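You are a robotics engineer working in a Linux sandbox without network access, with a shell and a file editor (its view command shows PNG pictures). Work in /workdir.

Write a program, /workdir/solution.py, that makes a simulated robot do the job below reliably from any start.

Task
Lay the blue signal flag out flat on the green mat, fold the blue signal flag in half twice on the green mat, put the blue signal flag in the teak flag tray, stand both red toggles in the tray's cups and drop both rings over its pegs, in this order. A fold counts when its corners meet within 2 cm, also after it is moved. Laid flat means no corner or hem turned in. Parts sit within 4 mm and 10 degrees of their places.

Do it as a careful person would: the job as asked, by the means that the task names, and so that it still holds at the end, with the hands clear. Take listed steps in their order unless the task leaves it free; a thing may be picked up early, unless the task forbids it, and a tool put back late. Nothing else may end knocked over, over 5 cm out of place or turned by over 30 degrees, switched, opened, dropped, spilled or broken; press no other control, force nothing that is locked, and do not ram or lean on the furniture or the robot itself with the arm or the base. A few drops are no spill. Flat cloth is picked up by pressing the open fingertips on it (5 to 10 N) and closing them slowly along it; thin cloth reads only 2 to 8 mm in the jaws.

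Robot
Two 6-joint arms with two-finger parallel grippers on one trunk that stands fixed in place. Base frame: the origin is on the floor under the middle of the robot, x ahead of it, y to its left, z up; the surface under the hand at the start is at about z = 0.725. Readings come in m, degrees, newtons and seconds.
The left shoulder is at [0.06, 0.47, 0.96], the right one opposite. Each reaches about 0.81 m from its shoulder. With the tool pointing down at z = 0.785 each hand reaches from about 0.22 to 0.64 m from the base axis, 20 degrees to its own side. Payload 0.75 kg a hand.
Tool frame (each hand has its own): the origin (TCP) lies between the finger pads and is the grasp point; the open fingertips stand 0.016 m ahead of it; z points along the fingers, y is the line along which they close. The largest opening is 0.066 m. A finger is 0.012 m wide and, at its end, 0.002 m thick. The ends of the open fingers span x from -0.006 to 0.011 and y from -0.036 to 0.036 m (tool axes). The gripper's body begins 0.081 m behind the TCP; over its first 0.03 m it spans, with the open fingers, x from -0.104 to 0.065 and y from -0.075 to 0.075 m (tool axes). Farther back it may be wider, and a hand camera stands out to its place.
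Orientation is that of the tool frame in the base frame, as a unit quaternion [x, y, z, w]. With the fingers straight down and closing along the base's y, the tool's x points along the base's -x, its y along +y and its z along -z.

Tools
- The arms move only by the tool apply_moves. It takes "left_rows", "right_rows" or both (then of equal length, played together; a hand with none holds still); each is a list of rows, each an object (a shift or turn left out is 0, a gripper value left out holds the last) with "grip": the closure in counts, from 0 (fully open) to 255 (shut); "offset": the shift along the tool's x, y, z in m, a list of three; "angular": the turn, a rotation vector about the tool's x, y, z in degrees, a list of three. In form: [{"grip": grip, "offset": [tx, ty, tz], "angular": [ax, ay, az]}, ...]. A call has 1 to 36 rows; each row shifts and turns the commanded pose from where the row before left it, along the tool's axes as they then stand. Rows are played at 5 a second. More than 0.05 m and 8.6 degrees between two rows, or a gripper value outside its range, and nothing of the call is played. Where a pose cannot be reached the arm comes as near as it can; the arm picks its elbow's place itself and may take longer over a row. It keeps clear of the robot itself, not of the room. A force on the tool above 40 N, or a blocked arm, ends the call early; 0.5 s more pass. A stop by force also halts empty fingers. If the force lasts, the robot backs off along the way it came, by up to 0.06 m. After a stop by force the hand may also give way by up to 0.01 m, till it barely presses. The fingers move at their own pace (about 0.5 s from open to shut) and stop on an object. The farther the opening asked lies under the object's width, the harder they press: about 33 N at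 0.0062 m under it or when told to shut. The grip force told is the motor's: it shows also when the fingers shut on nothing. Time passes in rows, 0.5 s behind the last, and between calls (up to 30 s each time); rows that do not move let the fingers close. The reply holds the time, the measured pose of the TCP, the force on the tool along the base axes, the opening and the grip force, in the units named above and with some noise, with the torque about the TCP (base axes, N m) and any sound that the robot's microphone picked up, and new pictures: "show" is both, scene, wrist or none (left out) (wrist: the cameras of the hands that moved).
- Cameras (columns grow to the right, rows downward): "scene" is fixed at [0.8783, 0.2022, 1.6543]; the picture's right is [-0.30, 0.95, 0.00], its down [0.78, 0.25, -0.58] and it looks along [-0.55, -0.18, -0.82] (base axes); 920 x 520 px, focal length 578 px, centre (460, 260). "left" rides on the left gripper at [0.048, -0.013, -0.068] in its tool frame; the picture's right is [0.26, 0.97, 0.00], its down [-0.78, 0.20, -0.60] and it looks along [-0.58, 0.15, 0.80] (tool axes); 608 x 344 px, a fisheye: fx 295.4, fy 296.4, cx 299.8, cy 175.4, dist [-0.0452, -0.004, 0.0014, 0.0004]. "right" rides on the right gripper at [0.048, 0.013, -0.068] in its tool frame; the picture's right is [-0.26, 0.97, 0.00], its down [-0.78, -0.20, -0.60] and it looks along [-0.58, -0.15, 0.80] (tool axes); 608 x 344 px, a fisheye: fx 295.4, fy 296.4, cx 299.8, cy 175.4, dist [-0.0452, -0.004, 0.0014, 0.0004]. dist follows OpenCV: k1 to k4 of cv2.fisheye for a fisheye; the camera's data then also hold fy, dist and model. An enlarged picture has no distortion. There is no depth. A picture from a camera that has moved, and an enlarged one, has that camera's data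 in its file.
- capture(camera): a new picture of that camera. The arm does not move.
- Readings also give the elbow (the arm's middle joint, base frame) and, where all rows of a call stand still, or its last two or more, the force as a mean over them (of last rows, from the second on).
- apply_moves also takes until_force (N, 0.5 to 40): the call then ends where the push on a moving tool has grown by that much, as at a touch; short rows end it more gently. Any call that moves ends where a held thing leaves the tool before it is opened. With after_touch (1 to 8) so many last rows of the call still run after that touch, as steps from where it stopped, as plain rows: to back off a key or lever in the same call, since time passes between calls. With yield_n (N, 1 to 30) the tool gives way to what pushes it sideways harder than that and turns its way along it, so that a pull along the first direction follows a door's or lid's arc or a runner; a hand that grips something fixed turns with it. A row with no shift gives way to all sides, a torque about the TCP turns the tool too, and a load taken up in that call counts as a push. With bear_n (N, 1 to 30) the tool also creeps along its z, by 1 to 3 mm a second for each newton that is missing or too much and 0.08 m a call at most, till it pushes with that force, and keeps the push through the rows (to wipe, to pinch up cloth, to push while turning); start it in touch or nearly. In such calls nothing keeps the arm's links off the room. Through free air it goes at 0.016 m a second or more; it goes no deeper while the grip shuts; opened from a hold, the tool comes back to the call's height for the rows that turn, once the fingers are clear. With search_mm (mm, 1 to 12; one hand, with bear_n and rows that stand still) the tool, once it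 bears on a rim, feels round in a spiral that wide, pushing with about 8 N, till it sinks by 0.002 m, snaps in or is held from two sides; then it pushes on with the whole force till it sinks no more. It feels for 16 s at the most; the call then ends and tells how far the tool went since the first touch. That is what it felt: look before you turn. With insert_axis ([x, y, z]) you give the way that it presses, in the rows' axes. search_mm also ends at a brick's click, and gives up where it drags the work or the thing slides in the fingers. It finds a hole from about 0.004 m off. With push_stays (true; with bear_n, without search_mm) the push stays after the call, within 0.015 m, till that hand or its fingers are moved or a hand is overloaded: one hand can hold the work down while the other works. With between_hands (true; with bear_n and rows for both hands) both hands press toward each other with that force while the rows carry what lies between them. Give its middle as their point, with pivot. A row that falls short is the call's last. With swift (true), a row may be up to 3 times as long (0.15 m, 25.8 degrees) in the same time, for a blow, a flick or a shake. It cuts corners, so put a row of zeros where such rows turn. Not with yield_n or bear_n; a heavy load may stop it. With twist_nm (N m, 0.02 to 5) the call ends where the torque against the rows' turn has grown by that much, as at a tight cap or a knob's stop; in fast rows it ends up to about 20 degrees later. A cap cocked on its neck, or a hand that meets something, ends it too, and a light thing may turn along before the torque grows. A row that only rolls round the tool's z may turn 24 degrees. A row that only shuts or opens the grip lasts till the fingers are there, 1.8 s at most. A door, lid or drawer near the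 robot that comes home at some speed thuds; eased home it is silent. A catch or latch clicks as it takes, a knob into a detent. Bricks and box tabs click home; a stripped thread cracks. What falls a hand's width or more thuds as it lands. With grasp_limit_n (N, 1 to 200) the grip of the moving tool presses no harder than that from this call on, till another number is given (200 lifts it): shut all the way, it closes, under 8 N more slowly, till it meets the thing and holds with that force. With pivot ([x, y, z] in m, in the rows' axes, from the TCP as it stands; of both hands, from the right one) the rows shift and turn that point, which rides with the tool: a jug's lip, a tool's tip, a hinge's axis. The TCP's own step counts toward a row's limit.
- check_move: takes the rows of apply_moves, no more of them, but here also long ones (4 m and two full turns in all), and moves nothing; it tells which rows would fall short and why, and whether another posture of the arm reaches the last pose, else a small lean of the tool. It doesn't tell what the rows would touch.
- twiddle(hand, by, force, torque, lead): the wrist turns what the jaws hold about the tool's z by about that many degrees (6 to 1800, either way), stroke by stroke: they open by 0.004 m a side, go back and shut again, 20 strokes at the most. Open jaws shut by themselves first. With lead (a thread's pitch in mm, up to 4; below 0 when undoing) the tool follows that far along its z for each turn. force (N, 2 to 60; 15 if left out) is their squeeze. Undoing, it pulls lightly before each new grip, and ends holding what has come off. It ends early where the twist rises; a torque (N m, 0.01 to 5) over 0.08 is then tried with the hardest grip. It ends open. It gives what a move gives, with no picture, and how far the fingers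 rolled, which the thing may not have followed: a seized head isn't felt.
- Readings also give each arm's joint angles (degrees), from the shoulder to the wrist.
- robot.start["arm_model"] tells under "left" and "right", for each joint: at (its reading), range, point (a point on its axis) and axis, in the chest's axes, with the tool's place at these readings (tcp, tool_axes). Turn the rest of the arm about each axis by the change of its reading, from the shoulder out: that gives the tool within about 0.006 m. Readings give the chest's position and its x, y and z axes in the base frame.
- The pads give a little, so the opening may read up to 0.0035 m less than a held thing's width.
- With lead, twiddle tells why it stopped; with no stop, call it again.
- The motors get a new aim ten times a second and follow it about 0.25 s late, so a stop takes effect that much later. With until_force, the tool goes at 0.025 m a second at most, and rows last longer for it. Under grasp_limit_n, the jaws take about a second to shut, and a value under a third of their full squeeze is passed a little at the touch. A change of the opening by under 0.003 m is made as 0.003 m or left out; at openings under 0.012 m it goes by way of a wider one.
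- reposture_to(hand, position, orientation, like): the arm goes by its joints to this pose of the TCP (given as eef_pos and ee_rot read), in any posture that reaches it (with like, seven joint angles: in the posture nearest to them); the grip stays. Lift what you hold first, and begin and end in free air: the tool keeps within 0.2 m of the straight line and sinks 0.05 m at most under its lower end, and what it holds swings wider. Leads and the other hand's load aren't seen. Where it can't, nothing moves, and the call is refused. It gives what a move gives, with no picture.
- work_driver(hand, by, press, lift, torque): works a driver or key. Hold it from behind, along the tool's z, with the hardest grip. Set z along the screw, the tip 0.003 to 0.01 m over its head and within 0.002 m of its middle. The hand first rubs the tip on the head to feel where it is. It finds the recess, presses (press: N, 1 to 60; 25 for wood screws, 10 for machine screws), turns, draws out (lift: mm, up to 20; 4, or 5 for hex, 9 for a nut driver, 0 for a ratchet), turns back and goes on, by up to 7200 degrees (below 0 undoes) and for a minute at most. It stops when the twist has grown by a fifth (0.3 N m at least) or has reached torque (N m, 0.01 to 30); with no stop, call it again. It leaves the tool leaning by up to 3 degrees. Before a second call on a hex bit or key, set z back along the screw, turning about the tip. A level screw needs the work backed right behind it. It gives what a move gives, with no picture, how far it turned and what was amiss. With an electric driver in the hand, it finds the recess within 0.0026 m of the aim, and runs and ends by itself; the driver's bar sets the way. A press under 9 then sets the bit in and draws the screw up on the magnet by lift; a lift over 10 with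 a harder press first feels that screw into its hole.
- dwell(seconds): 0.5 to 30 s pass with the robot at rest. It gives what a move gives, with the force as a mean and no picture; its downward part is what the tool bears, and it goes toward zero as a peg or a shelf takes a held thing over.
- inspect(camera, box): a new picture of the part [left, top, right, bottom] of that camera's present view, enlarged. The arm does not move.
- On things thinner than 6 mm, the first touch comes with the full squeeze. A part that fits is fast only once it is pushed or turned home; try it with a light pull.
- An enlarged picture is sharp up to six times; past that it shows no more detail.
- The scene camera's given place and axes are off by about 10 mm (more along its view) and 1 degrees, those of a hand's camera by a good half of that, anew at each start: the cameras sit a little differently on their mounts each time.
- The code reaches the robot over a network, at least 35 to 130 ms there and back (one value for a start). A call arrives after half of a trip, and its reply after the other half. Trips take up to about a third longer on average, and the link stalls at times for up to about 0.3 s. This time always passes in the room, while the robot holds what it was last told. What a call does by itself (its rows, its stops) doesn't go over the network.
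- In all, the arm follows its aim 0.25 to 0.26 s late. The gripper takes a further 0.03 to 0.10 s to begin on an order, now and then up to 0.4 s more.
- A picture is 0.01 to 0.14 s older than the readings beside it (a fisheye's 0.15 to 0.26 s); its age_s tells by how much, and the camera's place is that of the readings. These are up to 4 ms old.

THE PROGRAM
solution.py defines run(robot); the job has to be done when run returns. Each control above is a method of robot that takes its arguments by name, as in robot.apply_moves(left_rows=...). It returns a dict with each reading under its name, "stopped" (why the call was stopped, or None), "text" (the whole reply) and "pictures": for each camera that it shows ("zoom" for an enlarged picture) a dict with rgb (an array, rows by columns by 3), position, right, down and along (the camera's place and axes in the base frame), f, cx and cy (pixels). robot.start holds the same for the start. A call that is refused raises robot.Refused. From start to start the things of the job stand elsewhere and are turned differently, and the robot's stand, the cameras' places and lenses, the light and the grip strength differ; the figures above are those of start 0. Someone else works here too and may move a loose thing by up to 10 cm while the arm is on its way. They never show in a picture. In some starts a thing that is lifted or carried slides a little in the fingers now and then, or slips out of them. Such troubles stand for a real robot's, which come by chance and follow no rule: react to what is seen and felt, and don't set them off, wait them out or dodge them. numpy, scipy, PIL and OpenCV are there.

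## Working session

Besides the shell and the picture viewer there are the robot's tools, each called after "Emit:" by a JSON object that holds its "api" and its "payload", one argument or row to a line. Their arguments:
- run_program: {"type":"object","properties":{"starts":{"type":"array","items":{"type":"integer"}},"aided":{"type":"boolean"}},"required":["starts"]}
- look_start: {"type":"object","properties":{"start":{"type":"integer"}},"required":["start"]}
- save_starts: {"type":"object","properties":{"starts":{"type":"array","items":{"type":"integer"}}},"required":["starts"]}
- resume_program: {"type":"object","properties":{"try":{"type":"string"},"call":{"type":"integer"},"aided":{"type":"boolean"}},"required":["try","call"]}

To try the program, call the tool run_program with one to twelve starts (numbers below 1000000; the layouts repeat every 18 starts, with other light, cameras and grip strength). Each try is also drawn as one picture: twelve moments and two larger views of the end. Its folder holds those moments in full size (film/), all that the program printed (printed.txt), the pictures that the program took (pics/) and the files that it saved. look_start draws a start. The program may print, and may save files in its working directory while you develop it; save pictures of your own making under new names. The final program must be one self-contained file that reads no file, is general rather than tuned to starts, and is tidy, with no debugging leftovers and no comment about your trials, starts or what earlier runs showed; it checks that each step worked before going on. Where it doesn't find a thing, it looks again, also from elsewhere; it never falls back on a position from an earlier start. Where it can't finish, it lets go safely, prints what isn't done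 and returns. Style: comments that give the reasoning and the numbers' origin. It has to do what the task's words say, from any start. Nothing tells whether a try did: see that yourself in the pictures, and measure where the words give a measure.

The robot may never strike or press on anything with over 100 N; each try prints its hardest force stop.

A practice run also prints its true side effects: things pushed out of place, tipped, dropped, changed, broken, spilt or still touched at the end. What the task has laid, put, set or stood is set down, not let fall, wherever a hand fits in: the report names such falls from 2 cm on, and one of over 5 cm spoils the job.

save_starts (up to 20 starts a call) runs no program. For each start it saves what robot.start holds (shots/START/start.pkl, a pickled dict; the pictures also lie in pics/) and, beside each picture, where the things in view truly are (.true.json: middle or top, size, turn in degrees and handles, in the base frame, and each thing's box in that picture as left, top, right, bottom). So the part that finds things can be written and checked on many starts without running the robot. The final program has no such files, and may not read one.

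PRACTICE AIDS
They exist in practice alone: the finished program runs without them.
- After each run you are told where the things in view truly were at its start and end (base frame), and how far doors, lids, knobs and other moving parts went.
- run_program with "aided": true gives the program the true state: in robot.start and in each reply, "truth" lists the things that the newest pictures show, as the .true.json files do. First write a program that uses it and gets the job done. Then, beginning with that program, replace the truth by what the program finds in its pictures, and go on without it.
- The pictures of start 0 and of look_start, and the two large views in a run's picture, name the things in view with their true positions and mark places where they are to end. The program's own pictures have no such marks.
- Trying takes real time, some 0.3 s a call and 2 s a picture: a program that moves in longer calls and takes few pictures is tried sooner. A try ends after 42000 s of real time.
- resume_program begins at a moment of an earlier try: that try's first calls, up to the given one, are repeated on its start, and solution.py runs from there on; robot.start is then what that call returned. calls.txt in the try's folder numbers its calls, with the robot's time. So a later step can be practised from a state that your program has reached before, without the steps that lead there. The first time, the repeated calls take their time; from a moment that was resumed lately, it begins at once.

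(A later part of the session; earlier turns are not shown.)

```bash
cd /workdir; cat src/00_head.py src/10_geom.py src/20_arm.py
```

```text
"""Spread and fold the signal flag, stow it in the tray, then stow toggles and rings."""
import itertools

import cv2
import numpy as np
from scipy import ndimage
from scipy.optimize import least_squares
from scipy.spatial.transform import Rotation

TABLE = 0.725                      # height of the table top, from the job sheet
MAT = np.array([0.38, 0.46])       # the green mat, measured: depth and width
TIP = 0.016                        # the fingertips stand this far ahead of the TCP
JAW = 0.066                        # largest opening
UP = np.array([0.0, 0.0, 1.0])


class Trouble(Exception):
    """A step did not work and the program has no further way to try it."""
# ---------------------------------------------------------------- geometry

def unit(v):
    v = np.asarray(v, float)
    return v / (np.linalg.norm(v, axis=-1, keepdims=True) + 1e-12)


def turn(rotvec):
    return cv2.Rodrigues(np.asarray(rotvec, float))[0]


def rotvec(R):
    return Rotation.from_matrix(R).as_rotvec()


def frame(R, p):
    T = np.eye(4)
    T[:3, :3], T[:3, 3] = R, p
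    return T


def inverse(T):
    return frame(T[:3, :3].T, -T[:3, :3].T @ T[:3, 3])


def apply(T, points):
    return np.asarray(points, float) @ T[:3, :3].T + T[:3, 3]


def nudge(six):
    """A small rigid motion: rotation vector, then shift."""
    return frame(turn(six[:3]), six[3:])


def shifted(T, shift):
    return frame(T[:3, :3], T[:3, 3] + shift)


def lifted(poses, height):
    return {arm: shifted(T, UP * height) for arm, T in poses.items()}


def between(A, B, s):
    """The pose a share s of the way from A to B."""
    R = A[:3, :3] @ turn(s * rotvec(A[:3, :3].T @ B[:3, :3]))
    return frame(R, (1 - s) * A[:3, 3] + s * B[:3, 3])


def heading(degrees):
    a = np.radians(degrees)
    return np.array([np.cos(a), np.sin(a), 0.0])


def bearing(v):
    return np.degrees(np.arctan2(v[1], v[0]))


def wrapped(degrees, period=360.0):
    return (degrees + period / 2) % period - period / 2


def first_good(values, good):
    """The first of the values that is good, or else the last."""
    return next((v for v in values if good(v)), values[-1])


def at(xy, z):
    return np.array([xy[0], xy[1], z], float)


def attitude(yaw, lean=0.0, roll=0.0):
    """Tool axes for fingers that point down and lean toward the bearing yaw.

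    The jaws close square to that bearing, and the hand camera looks along it.
    """
    fingers_down = np.diag([-1.0, 1.0, -1.0])
    return Rotation.from_euler("ZYX", [yaw, -lean, roll], degrees=True).as_matrix() @ fingers_down


def tips_at(point, R):
    """The tool pose that puts the middle of the fingertips on a point."""
    return frame(R, np.asarray(point, float) - TIP * R[:, 2])


def tips_of(T):
    return T[:3, 3] + TIP * T[:3, 2]


# ---------------------------------------------------------------- pictures

class View:
    """A picture with its lens and the camera's calibrated pose."""

    def __init__(self, picture, owner, joints=None):
        self.rgb = (np.asarray(picture["rgb"]) * owner.balance).astype(np.float32)
        self.focal = np.array([picture["f"], picture.get("fy", picture["f"])])
        self.centre = np.array([picture["cx"], picture["cy"]]) - 0.5
        self.dist = picture["dist"] if picture.get("model") == "fisheye" else None
        u, _, v = np.linalg.svd(np.array([picture[k] for k in ("right", "down", "along")]).T)
        self.told = frame(u @ v, picture["position"])
        self.owner, self.joints = owner, joints
        self.place()

    def place(self):
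        self.pose = self.owner.camera_pose(self.told, self.joints)
        self.eye = self.pose[:3, 3]

    def _bend(self, angle):
        return 1 + sum(k * angle ** (2 * i + 2) for i, k in enumerate(self.dist))

    def own_rays(self, pixels):
        xy = (np.asarray(pixels, float) - self.centre) / self.focal
        if self.dist is None:
            return unit(np.concatenate([xy, np.ones_like(xy[..., :1])], -1))
        angle = bent = np.linalg.norm(xy, axis=-1, keepdims=True)
        for _ in range(8):
            angle = bent / self._bend(angle)
        return np.concatenate([unit(xy) * np.sin(angle), np.cos(angle)], -1)

    def rays(self, pixels):
        return self.own_rays(pixels) @ self.pose[:3, :3].T

    def on_level(self, pixels, z):
        d = self.rays(pixels)
        return self.eye + d * (z - self.eye[2]) / np.minimum(d[..., 2:], -1e-3)

    def pixels(self, points):
        c = apply(inverse(self.pose), points)
        if self.dist is None:
            return c[..., :2] / np.maximum(c[..., 2:], 1e-3) * self.focal + self.centre
        angle = np.arctan2(np.linalg.norm(c[..., :2], axis=-1, keepdims=True), c[..., 2:])
        return unit(c[..., :2]) * angle * self._bend(angle) * self.focal + self.centre

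    def shows(self, points, margin=0):
        p = self.pixels(points)
        size = np.array(self.rgb.shape[1::-1])
        return np.all((p >= margin) & (p <= size - 1 - margin), axis=-1)


class Plan:
    """A picture redrawn as seen from straight above, on the level z."""

    def __init__(self, view, middle, half, z, step=0.001):
        self.step, self.z = step, z
        self.origin = np.asarray(middle[:2], float) - half
        n = np.round(2 * np.broadcast_to(half, 2) / step).astype(int) + 1
        grid = np.stack(np.meshgrid(np.arange(n[0]), np.arange(n[1])), -1)
        self.points = self.world(grid)
        p = view.pixels(self.points).astype(np.float32)
        self.rgb = cv2.remap(view.rgb, p[..., 0], p[..., 1], cv2.INTER_LINEAR)

    def world(self, cells):
        xy = np.asarray(cells, float) * self.step + self.origin
        return np.concatenate([xy, np.full_like(xy[..., :1], self.z)], -1)

    def cells(self, points):
        return (np.asarray(points, float)[..., :2] - self.origin) / self.step


def sample(image, pixels):
    """Bilinear values of an image at pixel positions."""
    where = [pixels[..., 1], pixels[..., 0]]
    if image.ndim == 2:
        return ndimage.map_coordinates(image, where, order=1, mode="nearest")
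    return np.stack([sample(image[..., k], pixels) for k in range(image.shape[2])], -1)


def smooth(rgb, sigma=1.0):
    return cv2.GaussianBlur(rgb.astype(np.float32), (0, 0), sigma)


def edges(grey, least):
    """Sub-pixel edge points of a smooth image, with normals toward the brighter side."""
    gx, gy = cv2.Sobel(grey, cv2.CV_32F, 1, 0) / 8, cv2.Sobel(grey, cv2.CV_32F, 0, 1) / 8
    slope = np.hypot(gx, gy)
    v, u = np.nonzero(slope > least)
    p, n, here = np.c_[u, v].astype(float), unit(np.c_[gx[v, u], gy[v, u]]), slope[v, u]
    a, b = sample(slope, p - n), sample(slope, p + n)
    crest = (here >= a) & (here > b)
    p += n * (0.5 * (a - b) / np.minimum(a + b - 2 * here, -1e-6))[:, None]
    return p[crest], n[crest]


def blobs(mask, least=1):
    """The connected parts of a mask with at least so many pixels, largest first."""
    _, labels, stats, _ = cv2.connectedComponentsWithStats(mask.astype(np.uint8))
    area = stats[:, cv2.CC_STAT_AREA]
    return [labels == i for i in np.argsort(-area) if i > 0 and area[i] >= least]


def disc(radius):
    return cv2.getStructuringElement(cv2.MORPH_ELLIPSE, (2 * radius + 1, 2 * radius + 1))


def opened(mask, radius):
    return cv2.morphologyEx(mask.astype(np.uint8), cv2.MORPH_OPEN, disc(radius)) > 0


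def closed(mask, radius):
    return cv2.morphologyEx(mask.astype(np.uint8), cv2.MORPH_CLOSE, disc(radius)) > 0


def channels(rgb):
    return np.moveaxis(np.asarray(rgb, np.float32) + 1, -1, 0)


# Colours are told by ratios of the channels, which hold under any brightness.
def is_green(rgb):
    r, g, b = channels(rgb)
    return (g > 1.15 * r) & (g > 1.08 * b) & (g > 30)


def is_blue(rgb):
    r, g, b = channels(rgb)
    return (b > 1.9 * r) & (b > 1.5 * g) & (b > 40)


def is_red(rgb):
    r, g, b = channels(rgb)
    return (r > 2.0 * g) & (r > 1.8 * b) & (g < 1.45 * b + 6) & (r > 50)


def is_wood(rgb):
    r, g, b = channels(rgb)
    return (r > 1.12 * g) & (g > 1.17 * b) & (r > 1.45 * b) & (r > 35)
# ---------------------------------------------------------------- arms and cameras

HAND = 0.2      # from the wrist's centre to the TCP, as in the arm model
# How far each joint trails its command through friction, measured in free air.
STICTION = np.radians([0.2, 1.0, 0.5, 0.25, 0.42, 0.35])
# The torque per radian of lead, from how far the hand gives under a known push.
STIFFNESS = np.array([200.0, 200.0, 170.0, 30.0, 45.0, 30.0])


class SceneCamera:
    name = "scene"

    def __init__(self):
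        self.mount, self.balance = np.zeros(6), np.ones(3)

    def camera_pose(self, told, joints):
        return told @ nudge(self.mount)


class Arm:
    """One arm: its kinematics, its calibration and the pose last commanded.

    The readings come from the motors, so the true pose is that of joints which
    stand off by small constant angles. All callers work in true poses.
    """

    def __init__(self, name, start):
        self.name, self.side = name, 1 if name == "left" else -1
        model = start["arm_model"][name]
        self.real = [j for j, axis in enumerate(model["axis"]) if np.any(axis)]
        chest = frame(np.array(start["chest axes"]).T, start["chest position"])
        self.axes = unit(np.array(model["axis"])[self.real] @ chest[:3, :3].T)
        self.points = apply(chest, np.array(model["point"])[self.real])
        self.zero = np.radians(model["at"])[self.real]
        self.limits = np.radians(model["range"])[self.real]
        u, _, v = np.linalg.svd(np.array(model["tool_axes"]).T)
        self.home = chest @ frame(u @ v, model["tcp"])
        self.shoulder = self.points[1]
        self.offsets, self.mount, self.balance = np.zeros(6), np.zeros(6), np.ones(3)
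        self.joints = self.zero
        self.read(start)
        self.command, self.grip, self.push = self.joints, 0.0, np.zeros(3)

    def read(self, reply):
        def get(key):
            return reply[f"{self.name}_{key}"]
        self.told = frame(Rotation.from_quat(get("ee_rot")).as_matrix(), get("eef_pos"))
        # The pose is read more finely than the joint angles, so these are refined from it.
        self.joints = self.solve(self.told, np.radians(get("joint angles"))[self.real])[0]
        self.width, self.force = get("grip_width"), np.array(get("ft_force"))

    def chain(self, q):
        """Tool pose, joint axes and a point on each axis at the joint angles q."""
        T, axes, points = np.eye(4), [], []
        for axis, point, angle in zip(self.axes, self.points, q - self.zero):
            axes.append(T[:3, :3] @ axis)
            points.append(T[:3, :3] @ point + T[:3, 3])
            R = turn(axis * angle)
            T = T @ frame(R, point - R @ point)
        return T @ self.home, np.array(axes), np.array(points)

    def solve(self, goal, q=None):
        """Joint angles for a tool pose by damped Newton steps, and whether they reach it."""
        q = np.array(self.joints if q is None else q)
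        for _ in range(60):
            T, axes, points = self.chain(q)
            # The hand's length weighs turns against shifts.
            miss = np.r_[goal[:3, 3] - T[:3, 3], HAND * rotvec(goal[:3, :3] @ T[:3, :3].T)]
            if np.linalg.norm(miss) < 5e-5:
                return q, True
            J = np.c_[np.cross(axes, T[:3, 3] - points), HAND * axes].T
            step = np.linalg.solve(J.T @ J + 1e-5 * np.eye(6), J.T @ miss)
            q = np.clip(q + step * min(1, 0.3 / np.abs(step).max()), *self.limits.T)
        return q, False

    def posture(self, goal):
        """The usual joint angles (elbow up, wrist bent down) for a pose, or None."""
        azimuth = self.outward(goal[:3, 3] - HAND * goal[:3, 2])
        roll = wrapped(bearing(goal[:3, 1]) - 90 - azimuth)
        for guess in (roll, roll - 360 * np.sign(roll)):
            q, reached = self.solve(goal, np.radians([-self.side * azimuth, 20, 100, 0, 60,
                                                      self.side * np.clip(guess, -170, 170)]))
            if reached and q[4] > 0:
                return q
        return None

    def error(self, q):
        """What turns a pose as read at the joint angles q into the true one."""
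        return self.chain(q + self.offsets)[0] @ inverse(self.chain(q)[0])

    def camera_pose(self, told, joints):
        return self.error(joints) @ told @ nudge(self.mount)

    @property
    def pose(self):
        return self.chain(self.joints + self.offsets)[0]

    def outward(self, point):
        return bearing(np.asarray(point)[:2] - self.shoulder[:2])

    def stretch(self, goal):
        """Distance from shoulder to wrist; the arm is straight at 0.606 m."""
        return np.linalg.norm(goal[:3, 3] - HAND * goal[:3, 2] - self.shoulder)

    def line(self, goals, counts):
        """Joint angles (as read) along straight lines through true poses."""
        q, last, track = self.joints + self.offsets, self.pose, []
        for goal, n in zip(goals, counts):
            for i in range(n):
                q = self.solve(between(last, goal, (i + 1) / n), q)[0]
                track.append(q - self.offsets)
            dbg('reach', self, goal, q)
            last = goal
        return track

    def bend(self, q, force):
        """The lead of each joint that makes the fingertips push with this force."""
        T, axes, points = self.chain(q)
        return np.cross(axes, tips_of(T) - points) @ force / STIFFNESS

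    def commands(self, track, push):
        """Joint commands for a track: each joint is led by as much as friction holds it back.

        The push of the fingertips changes to the new one over the first rows.
        """
        lead = self.command - self.joints - self.bend(self.joints, self.push)
        last, out = self.joints, []
        for i, q in enumerate(track):
            lead = np.clip(lead + 6 * (q - last), -STICTION, STICTION)
            share = min(1, (i + 1) / min(len(track), 3))
            out.append(q + lead + self.bend(q, self.push + share * (push - self.push)))
            last = q
        self.push = push
        return out

    def reckon(self, track):
        """Correct the command, which the robot does not report, after a move in free air.

        Pressing and stops shift it, but a joint that has just moved trails it by its stiction.
        """
        first = max(len(track) - 4, 0)
        asked, went = track[-1] - track[first], self.joints - track[first]
        moving = (np.abs(asked) > 1.5 * STICTION) | (first == 0) & (went * np.sign(asked) > 0.002)
        lead = np.clip(self.command - self.joints, -STICTION, STICTION)
        self.command = self.joints + np.where(moving, np.sign(asked) * STICTION, lead)


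class Rig:
    """Both arms and the three cameras behind the robot's calls."""

    def __init__(self, robot):
        self.robot = robot
        self.left, self.right = self.arms = [Arm(n, robot.start) for n in ("left", "right")]
        self.scene = SceneCamera()
        self.reply = robot.start

    def other(self, arm):
        return self.right if arm is self.left else self.left

    def look(self, camera, box=None):
        if box is None:
            picture = self.robot.capture(camera=camera.name)["pictures"][camera.name]
        else:
            box = [int(round(b)) for b in box]
            picture = self.robot.inspect(camera=camera.name, box=box)["pictures"]["zoom"]
        return View(picture, camera, getattr(camera, "joints", None))

    def play(self, commands, grips=None, **options):
        """Send each arm through its list of joint commands, one row each."""
        rows = {arm: [] for arm in commands}
        for k in range(len(next(iter(commands.values())))):
            ends = {arm: (arm.chain(arm.command)[0], arm.chain(c[k])[0]) for arm, c in commands.items()}
            # A row may shift by 0.05 m and turn by 8.6 degrees; swift ones by three times that.
            scale = 3 if options.get("swift") else 1
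            n = max(count_rows(A, B, 0.049 * scale, 0.148 * scale) for A, B in ends.values())
            for arm, (A, B) in ends.items():
                arm.command = commands[arm][k]
                for i in range(n):
                    step = inverse(between(A, B, i / n)) @ between(A, B, (i + 1) / n)
                    rows[arm].append({"offset": step[:3, 3].round(6).tolist(),
                                      "angular": np.degrees(rotvec(step[:3, :3])).round(4).tolist()})
                    if grips and arm in grips:
                        arm.grip = rows[arm][-1]["grip"] = float(np.clip(grips[arm][k], 0, 255))
        for first in range(0, len(rows[arm]), 36):
            part = {a.name + "_rows": r[first:first + 36] for a, r in rows.items()}
            self.reply = self.robot.apply_moves(**part, **options)
            for arm in self.arms:
                arm.read(self.reply)
            if self.reply["stopped"]:
                dbg('log', 'STOP', self.reply['t'], self.reply['stopped'][:70])
                for arm in commands:
                    arm.command = arm.joints
                break
        return self.reply

    def run(self, tracks, rest=0, free=True, jaws=None, push=None, **options):
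        """Follow joint tracks, while the jaws go evenly to the given openings."""
        count = len(next(iter(tracks.values())))
        grips = {arm: np.linspace(arm.grip, 255 * (1 - width / JAW), count + 1)[1:]
                 for arm, width in (jaws or {}).items()}
        commands = {arm: arm.commands(track, push[arm] if push else np.zeros(3))
                    for arm, track in tracks.items()}
        starts = {arm: arm.joints for arm in tracks}
        reply = self.play({arm: c + c[-1:] * rest for arm, c in commands.items()},
                          {arm: np.r_[g, [g[-1]] * rest] for arm, g in grips.items()}, **options)
        if free and not push and not reply["stopped"] and "bear_n" not in options:
            for arm, track in tracks.items():
                arm.reckon([starts[arm]] + track)
        return reply

    def move(self, paths, speed=0.15, **options):
        """Move on straight lines through true poses, the arms in step; speed is in m/s."""
        paths = {arm: p if isinstance(p, list) else [p] for arm, p in paths.items()}
        counts = np.max([[count_rows(A, B, speed / 5, 0.13) for A, B in zip([arm.pose] + p, p)]
                         for arm, p in paths.items()], axis=0)
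        return self.run({arm: arm.line(p, counts) for arm, p in paths.items()}, **options)

    def travel(self, goals, height=0.08, **options):
        """Go up till all of each hand is so far above the table, across, and down to the goals."""
        def raised(T):
            lowest = min(apply(T, BODY_POINTS)[:, 2].min(), tips_of(T)[2] - 0.033 * abs(T[2, 1]))
            return shifted(T, UP * max(0.0, TABLE + height - lowest))
        ways = {arm: [arm.pose, raised(arm.pose), raised(goal), goal] for arm, goal in goals.items()}
        postures = {arm: arm.posture(way[2]) for arm, way in ways.items()}
        if any(q is None for q in postures.values()):
            raise Trouble("a place is out of reach")
        tracks = {arm: [arm.joints] for arm in goals}
        for leg in range(3):
            count = max(count_rows(way[leg], way[leg + 1], 0.046, 0.135) for way in ways.values())
            if all(np.allclose(way[leg], way[leg + 1], atol=0.004) for way in ways.values()) and leg != 1:
                continue
            for arm, way in ways.items():
                q = first = tracks[arm][-1] + arm.offsets
                for share in np.arange(1, count + 1) / count:
                    T = between(way[leg], way[leg + 1], share)
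                    if leg == 1:
                        # The joints choose the way round, so that none of them meets its stop.
                        q = first + share * (postures[arm] - first)
                        T[:3, :3] = arm.chain(q)[0][:3, :3]
                        T[0, 3] += max(0.0, 0.015 - platform_gap(T))
                    q = arm.solve(T, q)[0]
                    tracks[arm].append(q - arm.offsets)
        return self.run({arm: track[1:] for arm, track in tracks.items()}, **options)

    def peer(self, goals, height=0.08, **options):
        """Travel to these poses and return what each hand's camera sees there."""
        # The pictures are up to 0.26 s old, so the hands rest a moment first.
        reply = self.travel(goals, height, rest=2, show="wrist", **options)
        return {arm: View(reply["pictures"][arm.name], arm, arm.joints) for arm in goals}

    def close_up(self, camera, view, points):
        """An enlarged picture round these points; view is the camera's present whole picture."""
        pixels, size = view.pixels(np.array(points)), np.array(view.rgb.shape[1::-1])
        low, high = np.clip(pixels.min(0), 0, size - 50), np.clip(pixels.max(0), 50, size)
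        return self.look(camera, np.r_[low, np.maximum(high, low + 50)])

    def home_in(self, goals, heights, force=10.0):
        """Come down over the goals by these heights; tells whether the way was free.

        Each step makes up for the last one's miss. Joints that keep turning one way
        are not held up by their stiction, so three steps mostly end within 1 mm;
        if the hand is still too high, the last one is made again.
        """
        for step, height in enumerate(list(heights) + [heights[-1]] * 2):
            if step >= len(heights) and all(arm.pose[2, 3] < T[2, 3] + height + 0.0025 for arm, T in goals.items()):
                break
            reply = self.move(lifted(goals, height), 0.07)
            if reply["stopped"] or any(arm.force[2] > force for arm in goals):
                return False
        return True

    def hold(self, arms, rows, jaws=None, **options):
        """Stand still for so many rows, while the jaws go to the given openings."""
        grips = {arm: np.linspace(arm.grip, 255 * (1 - width / JAW), rows + 1)[1:]
                 for arm, width in (jaws or {}).items()}
        return self.play({arm: [arm.command] * rows for arm in arms}, grips, **options)


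def count_rows(A, B, shift, twist):
    """How many rows lead from one pose to another within these steps."""
    return int(np.ceil(max(np.linalg.norm(B[:3, 3] - A[:3, 3]) / shift,
                           np.linalg.norm(rotvec(A[:3, :3].T @ B[:3, :3])) / twist, 1)))
```

```bash
cd /workdir; cat src/25_clear.py src/40_touch.py src/45_flag_sight.py src/60_flag.py
```

```text
# ---------------------------------------------------------------- reach and clearance

REACH = 0.588                          # the longest stretch of an arm that still leaves it nimble
PLATFORM = np.array([0.18, 0.835])     # front and top of the robot's own platform, as pictured
# The hand as boxes (low corner, high corner) in tool axes, measured in pictures:
# rail, body and wrist, stalk, the box on it, and the camera.
HAND_BOXES = np.array([
    [[-0.028, -0.076, -0.100], [0.028, 0.076, -0.074]],
    [[-0.030, -0.028, -0.225], [0.030, 0.028, -0.074]],
    [[-0.070, -0.020, -0.140], [-0.030, 0.020, -0.100]],
    [[-0.110, -0.026, -0.138], [-0.064, 0.026, -0.094]],
    [[0.028, -0.026, -0.094], [0.063, 0.026, -0.066]]])
BODY_POINTS = np.array([low + share * (high - low) for low, high in HAND_BOXES
                        for share in itertools.product(np.linspace(0, 1, 4), repeat=3)])


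def platform_gap(T):
    p = apply(T, BODY_POINTS)
    return np.maximum(p[:, 0] - PLATFORM[0], p[:, 2] - PLATFORM[1]).min()


def hand_gap(A, B):
    """The least distance between the bodies of two hands."""
    def one_way(T):
        p = apply(T, BODY_POINTS)[:, None]
        out = np.maximum(HAND_BOXES[:, 0] - p, p - HAND_BOXES[:, 1])
        return np.linalg.norm(np.maximum(out, 0), axis=-1).min()
    return min(one_way(inverse(A) @ B), one_way(inverse(B) @ A))
# ---------------------------------------------------------------- handling cloth

def tilted(R, way, degrees):
    """Tool axes turned so that the top of the hand leans the given way."""
    return turn(np.cross(UP, way) * np.radians(degrees)) @ R


def leaning(arm, points, yaw, least=0):
    """Tool axes that lean toward the bearing yaw just enough for the fingertips to reach the points."""
    return attitude(yaw, first_good(range(least, 38, 2), lambda lean: all(
        arm.stretch(tips_at(point, attitude(yaw, lean))) < REACH - 0.005 for point in points)))


def rolled(T, angle):
    """The pose with the line between its fingertips so many radians off level."""
    axis = unit(np.cross(T[:3, 1], UP))
    return tips_at(tips_of(T), turn(axis * (angle - np.arcsin(T[2, 1]))) @ T[:3, :3])


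def resting(T):
    """The pose raised so that the lowest edge of leaning fingertips is where their middle was."""
    return shifted(T, -UP * min(x * T[2, 0] for x in (-0.0035, 0.0085)))


def press(rig, goals, force, openings, clear):
    """Set the fingertips down on their goals, aiming from so far above, and bear on them."""
    goals = {arm: resting(T) for arm, T in goals.items()}
    rig.move(lifted(goals, clear + 0.02), 0.2, jaws=openings)
    rig.home_in(goals, (clear + 0.008, clear))
    rig.move(lifted(goals, 0.0005), 0.04, free=False)
    bear(rig, list(goals), force)


def bear(rig, arms, force):
    """Push straight down until each hand feels this force."""
    asked = {arm: force for arm in arms}
    for _ in range(4):
        rig.run({arm: [arm.joints] * 2 for arm in arms}, rest=1,
                push={arm: -UP * f for arm, f in asked.items()})
        # On the way down the joints' friction adds about 2 N to the reading.
        felt = {arm: arm.force[2] - 2.0 for arm in arms}
        if all(-0.2 < f / force - 1 < 0.7 for f in felt.values()):
            return
        asked = {arm: np.clip(asked[arm] + 0.5 * (force - felt[arm]), 0.6 * force, 1.6 * force)
                 for arm in arms}


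def let_up(rig, arms):
    """Take the push off first, so that the fingertips rise without plucking at the cloth."""
    rig.run({arm: [arm.joints] * 2 for arm in arms}, push={arm: -UP for arm in arms})
    rig.move({arm: [shifted(arm.pose, UP * h) for h in (0.004, 0.008, 0.035)] for arm in arms}, 0.1)


def levelling(arm, slope):
    """The command that gives the line between the fingertips this slope, by the wrist alone."""
    T, axes, _ = arm.chain(arm.joints + arm.offsets)
    step = np.linalg.solve(axes[3:].T, (slope - np.arcsin(T[2, 1])) * unit(np.cross(T[:3, 1], UP)))
    lead = step + STICTION[3:] * np.clip(step / 0.003, -1, 1)
    return np.r_[arm.command[:3], (arm.joints + arm.bend(arm.joints, arm.push))[3:] + lead]


def stroke(rig, goals, force, stages):
    """Slide the bearing fingertips through stages of openings; each stage lists those of its rows.

    Half a degree of slope would lift one fingertip off the cloth, so it is
    corrected between the stages.
    """
    slopes = {arm: np.arcsin(T[2, 1]) for arm, T in goals.items()}
    for stage in zip(*(stages[arm] for arm in goals)):
        for _ in range(3):
            reply = rig.play({arm: [levelling(arm, slopes[arm])] * len(stage[0]) for arm in goals},
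                             {arm: 255 * (1 - np.array(w) / JAW) for arm, w in zip(goals, stage)})
            dbg('stroke', rig, goals, slopes)
            if not reply["stopped"]:
                break
            # Cloth that creeps under the pads can read as a slip, which ends the call and the push.
            for arm in goals:
                arm.push = np.zeros(3)
            stage = [w[-1:] for w in stage]
            bear(rig, list(goals), force)


def pinch(rig, goals, force, opening, slowly=False):
    """Shut the bearing fingers; a ridge of cloth rises between them."""
    stages = [[opening], [opening - 0.006], [opening - 0.013], [opening / 2 - 0.0025], [0, 0]]
    if slowly:
        # The gripper takes no smaller steps than 3 mm, and none at all under 12 mm.
        stages = [[opening]] + np.array_split(np.arange(opening, 0.012, -0.0033)[1:], 4) + [[0, 0, 0]]
    stroke(rig, goals, force, {arm: stages for arm in goals})


def has_cloth(arms):
    """Empty jaws read no opening at all, a ridge of this cloth 1.5 mm and more."""
    return all(arm.width > 0.0006 for arm in arms)


def dipped(T, way, dip, opening):
    """The pose with the fingertip on the given side lower than the other one by dip."""
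    return rolled(T, -dip / opening * np.sign(T[:3, 1] @ way))


def drag(rig, goals, force):
    """Slide the bearing fingertips to new places; the cloth goes with them."""
    def to_go(arm):
        return (tips_of(goals[arm]) - tips_of(arm.pose)) * [1, 1, 0]
    # The cloth's friction on the mat is about half of the push.
    ways = {arm: to_go(arm) / (np.linalg.norm(to_go(arm)) + 0.004) for arm in goals}
    if rig.move({arm: tips_at(tips_of(arm.pose) + to_go(arm) - 0.01 * ways[arm], T[:3, :3])
                 for arm, T in goals.items()}, 0.05,
                push={arm: force * (0.5 * ways[arm] - UP) for arm in goals})["stopped"]:
        return
    dbg('aim', rig, goals)
    # The soft arms run on or lag by some millimetres, so the rest of the way is measured.
    steps = {arm: arm.solve(shifted(arm.pose, to_go(arm)), arm.joints + arm.offsets)[0]
             - arm.offsets - arm.joints for arm in goals}
    rig.play({arm: [arm.command + share * steps[arm] for share in (0.5, 1)] for arm in goals})
    dbg('aim', rig, goals)
# ---------------------------------------------------------------- seeing the flag

FLAG = np.array([0.300, 0.378])    # depth and width of the spread flag, measured
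HOIST = 0.024                      # width of the white strip along its left hem
# The corners' order: near left, near right, far right, far left.
DIAGONALS = np.array([[-1, 1, 0], [-1, -1, 0], [1, -1, 0], [1, 1, 0]])


class Border:
    """Where the flag ends in a picture: points on the table, with outward normals.

    White is much like the grey table, so it counts as flag only on a given mat;
    beyond that mat's edge the white strip is taken to lie left of the blue.
    """

    def __init__(self, view, middle, half, step, mat=None):
        plan = Plan(view, middle, half, TABLE + 0.001, step)
        rgb = smooth(plan.rgb)
        cloth, green = is_blue(rgb), is_green(rgb)
        if mat is not None and green.any():
            white = ~green & (rgb.min(2) > 0.95 * np.median(rgb[green, 1]))
            rows = round(HOIST / step)
            strip = cv2.dilate(opened(cloth, 1).astype(np.uint8), np.ones((rows, 1)), anchor=(0, rows - 1)) > 0
            cloth = closed(cloth | np.where(mat.covers(plan.points, 0.003), white, strip), 3)
        cloth = sum(blobs(opened(cloth, 1), 3e-4 / step ** 2), np.zeros(cloth.shape))
        p, n = edges(smooth(255 * cloth, 1.5), 20)
        inside, outside = (sample(rgb, p + n * d / step) for d in (0.005, -0.005))
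        # Where the black robot lies outside, it only hides the flag.
        free = is_green(outside) | (outside[:, 0] > 0.6 * inside[:, 2])
        self.points = plan.world(p[free]) * [1, 1, 0] + TABLE * UP
        self.normals = np.c_[-n[free], np.zeros(free.sum())]
        self.step = step

    def extreme(self, way):
        return self.points[np.argmax(self.points @ way)] if len(self.points) else None

    def bulge(self, point, out):
        """How far beyond this point the border passes it."""
        off = self.points - point
        near = (self.normals @ out > 0.5) & (np.abs(off @ np.cross(UP, out)) < 0.008) & (np.abs(off @ out) < 0.03)
        return np.median(off[near] @ out) if near.any() else 0.0

    def hem(self, start, along, out, length, within):
        """The hem that runs about so from start, as (point, direction), or None."""
        s, d = (self.points - start) @ along, (self.points - start) @ out
        keep = (self.normals @ out > 0.85) & (s > 0.005) & (s < length) & (np.abs(d) < within)
        s, d = s[keep], d[keep]
        if len(s) < 5:
            return None
        # Of all slopes up to 11 degrees, take the line that has most points within 1.5 mm.
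        offsets = np.sort(d - np.linspace(-0.2, 0.2, 21)[:, None] * s)
        votes = np.array([np.searchsorted(o, o + 0.003) - np.arange(len(o)) for o in offsets])
        i, j = np.unravel_index(np.argmax(votes), votes.shape)
        on = np.abs(d - (i - 10) * 0.02 * s - offsets[i, j] - 0.0015) < 0.002
        if on.sum() * self.step < max(0.012, 0.2 * length):
            return None
        s, d = s[on], d[on]
        # A short piece tells little about the slope, which then stays as expected.
        slope = np.mean((s - s.mean()) * d) / (s.var() + 0.008 ** 2)
        return start + (d.mean() - slope * s.mean()) * out, unit(along + slope * out)


class Corner:
    """A corner of the flag, with the directions in which its side hem and cross hem leave it."""

    def __init__(self, point, along, inward):
        self.point, self.along, self.inward = at(point, TABLE), unit(along), unit(inward)

    def spot(self, along, inward, height=0.0):
        return self.point + along * self.along + inward * self.inward + height * UP

    def seen(self, view, within=0.025, lengths=(0.1, 0.1)):
        """This corner as the picture shows it, where the lines of its hems cross; or None.

        A curled tip misleads, so the lines are better than the tip itself.
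        """
        strip = HOIST if self.inward[1] < 0 else 0.0
        border = Border(view, self.spot(0.04, 0.04 + strip), 0.1, 0.0007)
        start = self.spot(0, strip)
        side = border.hem(start, self.along, -self.inward, lengths[0], within)
        cross = border.hem(start, self.inward, -self.along, lengths[1], within)
        if side is None or cross is None:
            return None
        steps = np.linalg.solve(np.c_[side[1], -cross[1]][:2], (cross[0] - side[0])[:2])
        return Corner(side[0] + steps[0] * side[1] - strip * cross[1], side[1], cross[1])


def corners_from(points):
    """The four corners of a quadrilateral, given as points in the usual order."""
    return [Corner(points[i], points[3 - i] - points[i], points[i ^ 1] - points[i]) for i in range(4)]


def rough_flag(rig, mat):
    """The flag's corners from the scene camera, as its farthest points along the diagonals."""
    border = Border(rig.look(rig.scene), (0.48, 0.0), np.array([0.29, 0.48]), 0.002, mat)
    if len(border.points) < 100:
        return None
    return corners_from([border.extreme(way) for way in DIAGONALS])


def loose_corners(view, near, out):
    """The corner tips that stand out of the folded flag near a point, and the way they point.

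    out is about the way from the flag's middle to them. Returns None if there are none.
    """
    plan = Plan(view, near, 0.075, near[2] + 0.004, 0.0004)
    rgb = smooth(plan.rgb, 0.8)
    r, g, b = channels(rgb)
    # White cloth takes on a little of the colour of the mat or the tray under it.
    white = (b > 0.72 * r) & (r > 0.93 * g) & (g > 0.45 * np.percentile(g, 99))
    clear = view.shows(plan.points, 1)
    parts = blobs(closed((is_blue(rgb) | white | (b > 1.15 * np.maximum(r, g)) & (b > 60)) & clear, 2), 3000)
    if not parts:
        return None
    contour = max(cv2.findContours(parts[0].astype(np.uint8), cv2.RETR_EXTERNAL, cv2.CHAIN_APPROX_NONE)[0], key=len)[:, 0]
    points = plan.world(contour)
    # How far the outline turns round each point, over 4 mm to either side.
    before, after = unit(points - np.roll(points, 10, 0)), unit(np.roll(points, -10, 0) - points)
    sharpness = np.degrees(np.arctan2(-np.cross(before, after)[:, 2] + 0.05, np.sum(before * after, 1)))
    ground = (is_green(rgb) | is_wood(rgb)) & clear
    outside = plan.cells(points + 0.003 * unit(before - after))
    whole = ndimage.binary_erosion(clear, iterations=12)[contour[:, 1], contour[:, 0]]
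    tips = points[(sharpness > 55) & (sharpness == ndimage.maximum_filter1d(sharpness, 13, mode="wrap"))
                  & whole & (sample(ground.astype(float), outside) > 0.5)]
    if not len(tips):
        return None
    # Every corner is equally far from the flag's middle; what lies well behind is a ripple in a hem.
    tips = tips[tips @ out > (tips @ out).max() - 0.03]
    cloth = plan.points[parts[0]]
    cloth = cloth[np.linalg.norm(cloth - tips.mean(0), axis=1) < 0.055]
    return tips - 0.004 * UP, unit(tips.mean(0) - cloth.mean(0))
# ---------------------------------------------------------------- spreading the flag

AHEAD, LEFT = np.array([1.0, 0.0, 0.0]), np.array([0.0, 1.0, 0.0])


def choose_place(rig, mat):
    """Where to spread the flag, as (near hem, middle line): on the mat and clear of the board."""
    things = wooden_things(rig.look(rig.scene))
    board = [part[:, 1].min() for part in things if part[:, 1].min() > mat.place[1]]
    clutter = min(board, default=mat.place[1] + MAT[1] / 2) - 0.012
    room = (MAT[1] - FLAG[1]) / 2 - 0.012
    # Both hands reach best near the robot's middle line, but one of them has to reach the flag's middle.
    best = 0.03 if mat.place[1] > 0.02 else -0.03
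    middle = min(np.clip(best, mat.place[1] - room, mat.place[1] + room), clutter - FLAG[1] / 2)
    return np.array([mat.place[0] - FLAG[0] / 2 + 0.005, max(middle, mat.place[1] - room)])


def flat_corners(place):
    return corners_from([at(place + [FLAG[0] / 2, 0] + way[:2] * FLAG / 2, TABLE) for way in DIAGONALS])


def view_sides(rig, corners):
    """Each hand's picture of its side of the flag."""
    hems = {rig.left: (corners[0], corners[3]), rig.right: (corners[1], corners[2])}

    def poses(apart):
        return {arm: lookout(arm, (a.spot(0.02, 0.05) + b.spot(0, 0.05)) / 2 + apart * arm.side * LEFT,
                             0.28, -arm.side * 100) for arm, (a, b) in hems.items()}
    # Over a flag that is bunched up, the two hands would meet.
    apart = first_good(np.arange(0, 0.16, 0.01), lambda apart: hand_gap(*poses(apart).values()) > 0.03)
    return rig.peer(poses(apart), jaws={arm: JAW for arm in hems})


def shortfalls(corners):
    """How much shorter than the flag's own its left, near, right and far hems measure."""
    points = np.array([corner.point for corner in corners])
    return np.tile(FLAG, 2) - np.linalg.norm(points - np.roll(points, 1, 0), axis=1)


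class Survey:
    """The flag as the hands see it from both sides; its corners are None if they do not."""

    def __init__(self, rig, mat, expected):
        views, sides = view_sides(rig, expected), [rig.left, rig.right, rig.right, rig.left]
        dbg('keep', rig, 'sides', *views.values())
        middle = np.mean([corner.point for corner in expected], axis=0)
        self.borders = {arm: Border(view, middle + LEFT * arm.side * 0.13, np.array([0.24, 0.16]), 0.001, mat)
                        for arm, view in views.items()}
        tips = [self.borders[arm].extreme(way) for arm, way in zip(sides, DIAGONALS)]
        self.corners, self.flat = None, False
        if any(tip is None for tip in tips):
            return
        self.corners = corners_from(tips)
        # The far left tip curls up and so seems to lie 6 mm farther off than it does.
        self.short = shortfalls(self.corners) + [0.006, 0, 0.002, 0]
        exact = [corner.seen(views[arm], 0.04, (0.14, 0.08)) for corner, arm in zip(self.corners, sides)]
        dbg('corners', rig, 'outer', self.corners)
        dbg('corners', rig, 'exact', exact)
        # A corner that is turned in would leave a gap; one that only curls up moves 12 mm at most.
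        whole = all(corner is None or np.linalg.norm(tip - corner.point) < 0.016
                    for tip, corner in zip(tips, exact))
        exact = corners_from([tip if corner is None else corner.point for tip, corner in zip(tips, exact)])
        # The old pleats leave waves that take up some 15 mm of the width even when it is drawn taut.
        across = np.abs(shortfalls(exact)[1::2])
        dbg('log', 'short', mm(self.short), mm(across), whole)
        if whole and self.short[::2].max() < 0.011 and across.max() < 0.026 and across.sum() < 0.04:
            self.corners, self.flat = exact, True


def spread(rig, survey, place, station):
    """Press on both side hems and draw them to where they belong.

    The station counts from the near corners, or back from the far ones if it is negative.
    """
    force, goals, hems, ends = 6.0, {}, {}, {}
    pair = survey.corners[:2] if station > 0 else survey.corners[:1:-1]
    # On the left the fingers have to stay on the white strip, clear of the pleats.
    for arm, corner, inset in zip(rig.arms, pair, (0.015, 0.022)):
        out = arm.side * np.sign(station) * np.cross(UP, corner.along)
        first, second = (corner.spot(abs(station) + s * JAW, 0) for s in (-0.5, 0.5))
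        first, second = (p + out * survey.borders[arm].bulge(p, out) for p in (first, second))
        hems[arm] = (first + second) / 2, arm.side * np.sign(station) * unit(np.cross(UP, second - first))
        spot = hems[arm][0] - inset * hems[arm][1]
        goals[arm] = tips_at(spot, leaning(arm, [spot + UP * 0.05], bearing(-hems[arm][1]), 15))
    rig.travel(lifted(goals, 0.05), 0.05)
    press(rig, goals, force, {arm: JAW for arm in goals}, 0.008)
    for arm, (hem, out) in hems.items():
        # Taut cloth would rise in a ridge between the hands, so each leaves 4.5 mm of slack.
        y = place[1] + arm.side * (FLAG[1] / 2 - 0.0045 - (hem - tips_of(arm.pose)) @ out)
        end = at([place[0] + 0.004 + station % FLAG[0], y], TABLE)
        ends[arm] = tips_at(end, leaning(arm, [end], -arm.side * 90, 15))
    drag(rig, ends, force)
    let_up(rig, rig.arms)


def draw_out(rig, survey, place, arm):
    """Pull a ruck out of this arm's side: the other hand takes the near hem, this one the far hem."""
    force, other = 6.0, rig.other(arm)
    near, far = survey.corners[::3] if arm is rig.left else survey.corners[1:3]
    # The other hand reaches 0.16 m across the robot's middle line.
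    inset = max(0.04, arm.side * near.point[1] - 0.16)
    own, opposite = survey.short[::2] if arm is rig.left else survey.short[2::-2]
    gain = own + (opposite - own) * inset / FLAG[1] - 0.003
    back = np.clip(near.point[0] - place[0], 0, gain)
    spots = {other: near.spot(0.025, inset), arm: far.spot(0.03, inset)}
    ways = {other: -back * near.along, arm: (gain - back) * near.along}
    goals = {a: tips_at(p, leaning(a, [p + UP * 0.05, p + ways[a]], a.outward(p), 6)) for a, p in spots.items()}
    # The hands go there and back in turn, for their ways cross.
    for a in (arm, other):
        rig.travel({a: shifted(goals[a], UP * 0.05)}, 0.05, jaws={a: 0.02})
    press(rig, goals, force, {a: 0.02 for a in goals}, 0.008)
    drag(rig, {a: shifted(a.pose, ways[a]) for a in goals}, force)
    let_up(rig, rig.arms)
    retire(rig, [other])


def lay_flat(rig, mat, place):
    """Bring the flag to lie flat at the place, and return its corners."""
    expected = None
    for _ in range(9):
        if expected is None:
            retire(rig, rig.arms)
            expected = rough_flag(rig, mat) or flat_corners(place)
        survey = Survey(rig, mat, expected)
        dbg('state', rig, f'flat={survey.flat}', [])
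        if survey.corners is None:
            expected = None
            continue
        middle = np.mean([corner.point for corner in survey.corners], axis=0)[:2]
        if survey.flat and np.abs(middle - place - [FLAG[0] / 2, 0]).max() < 0.025:
            return survey.corners
        left, near, right, far = survey.short
        if min(near, far) > 0.04 or survey.flat:
            # The white strip shows widest a little short of the middle.
            spread(rig, survey, place, 0.135)
        elif max(left, right) > 0.011:
            draw_out(rig, survey, place, rig.left if left > right else rig.right)
        else:
            spread(rig, survey, place, 0.07 if near > far else -0.07)
        expected = flat_corners(place)
    raise Trouble("the flag does not lie flat")
```

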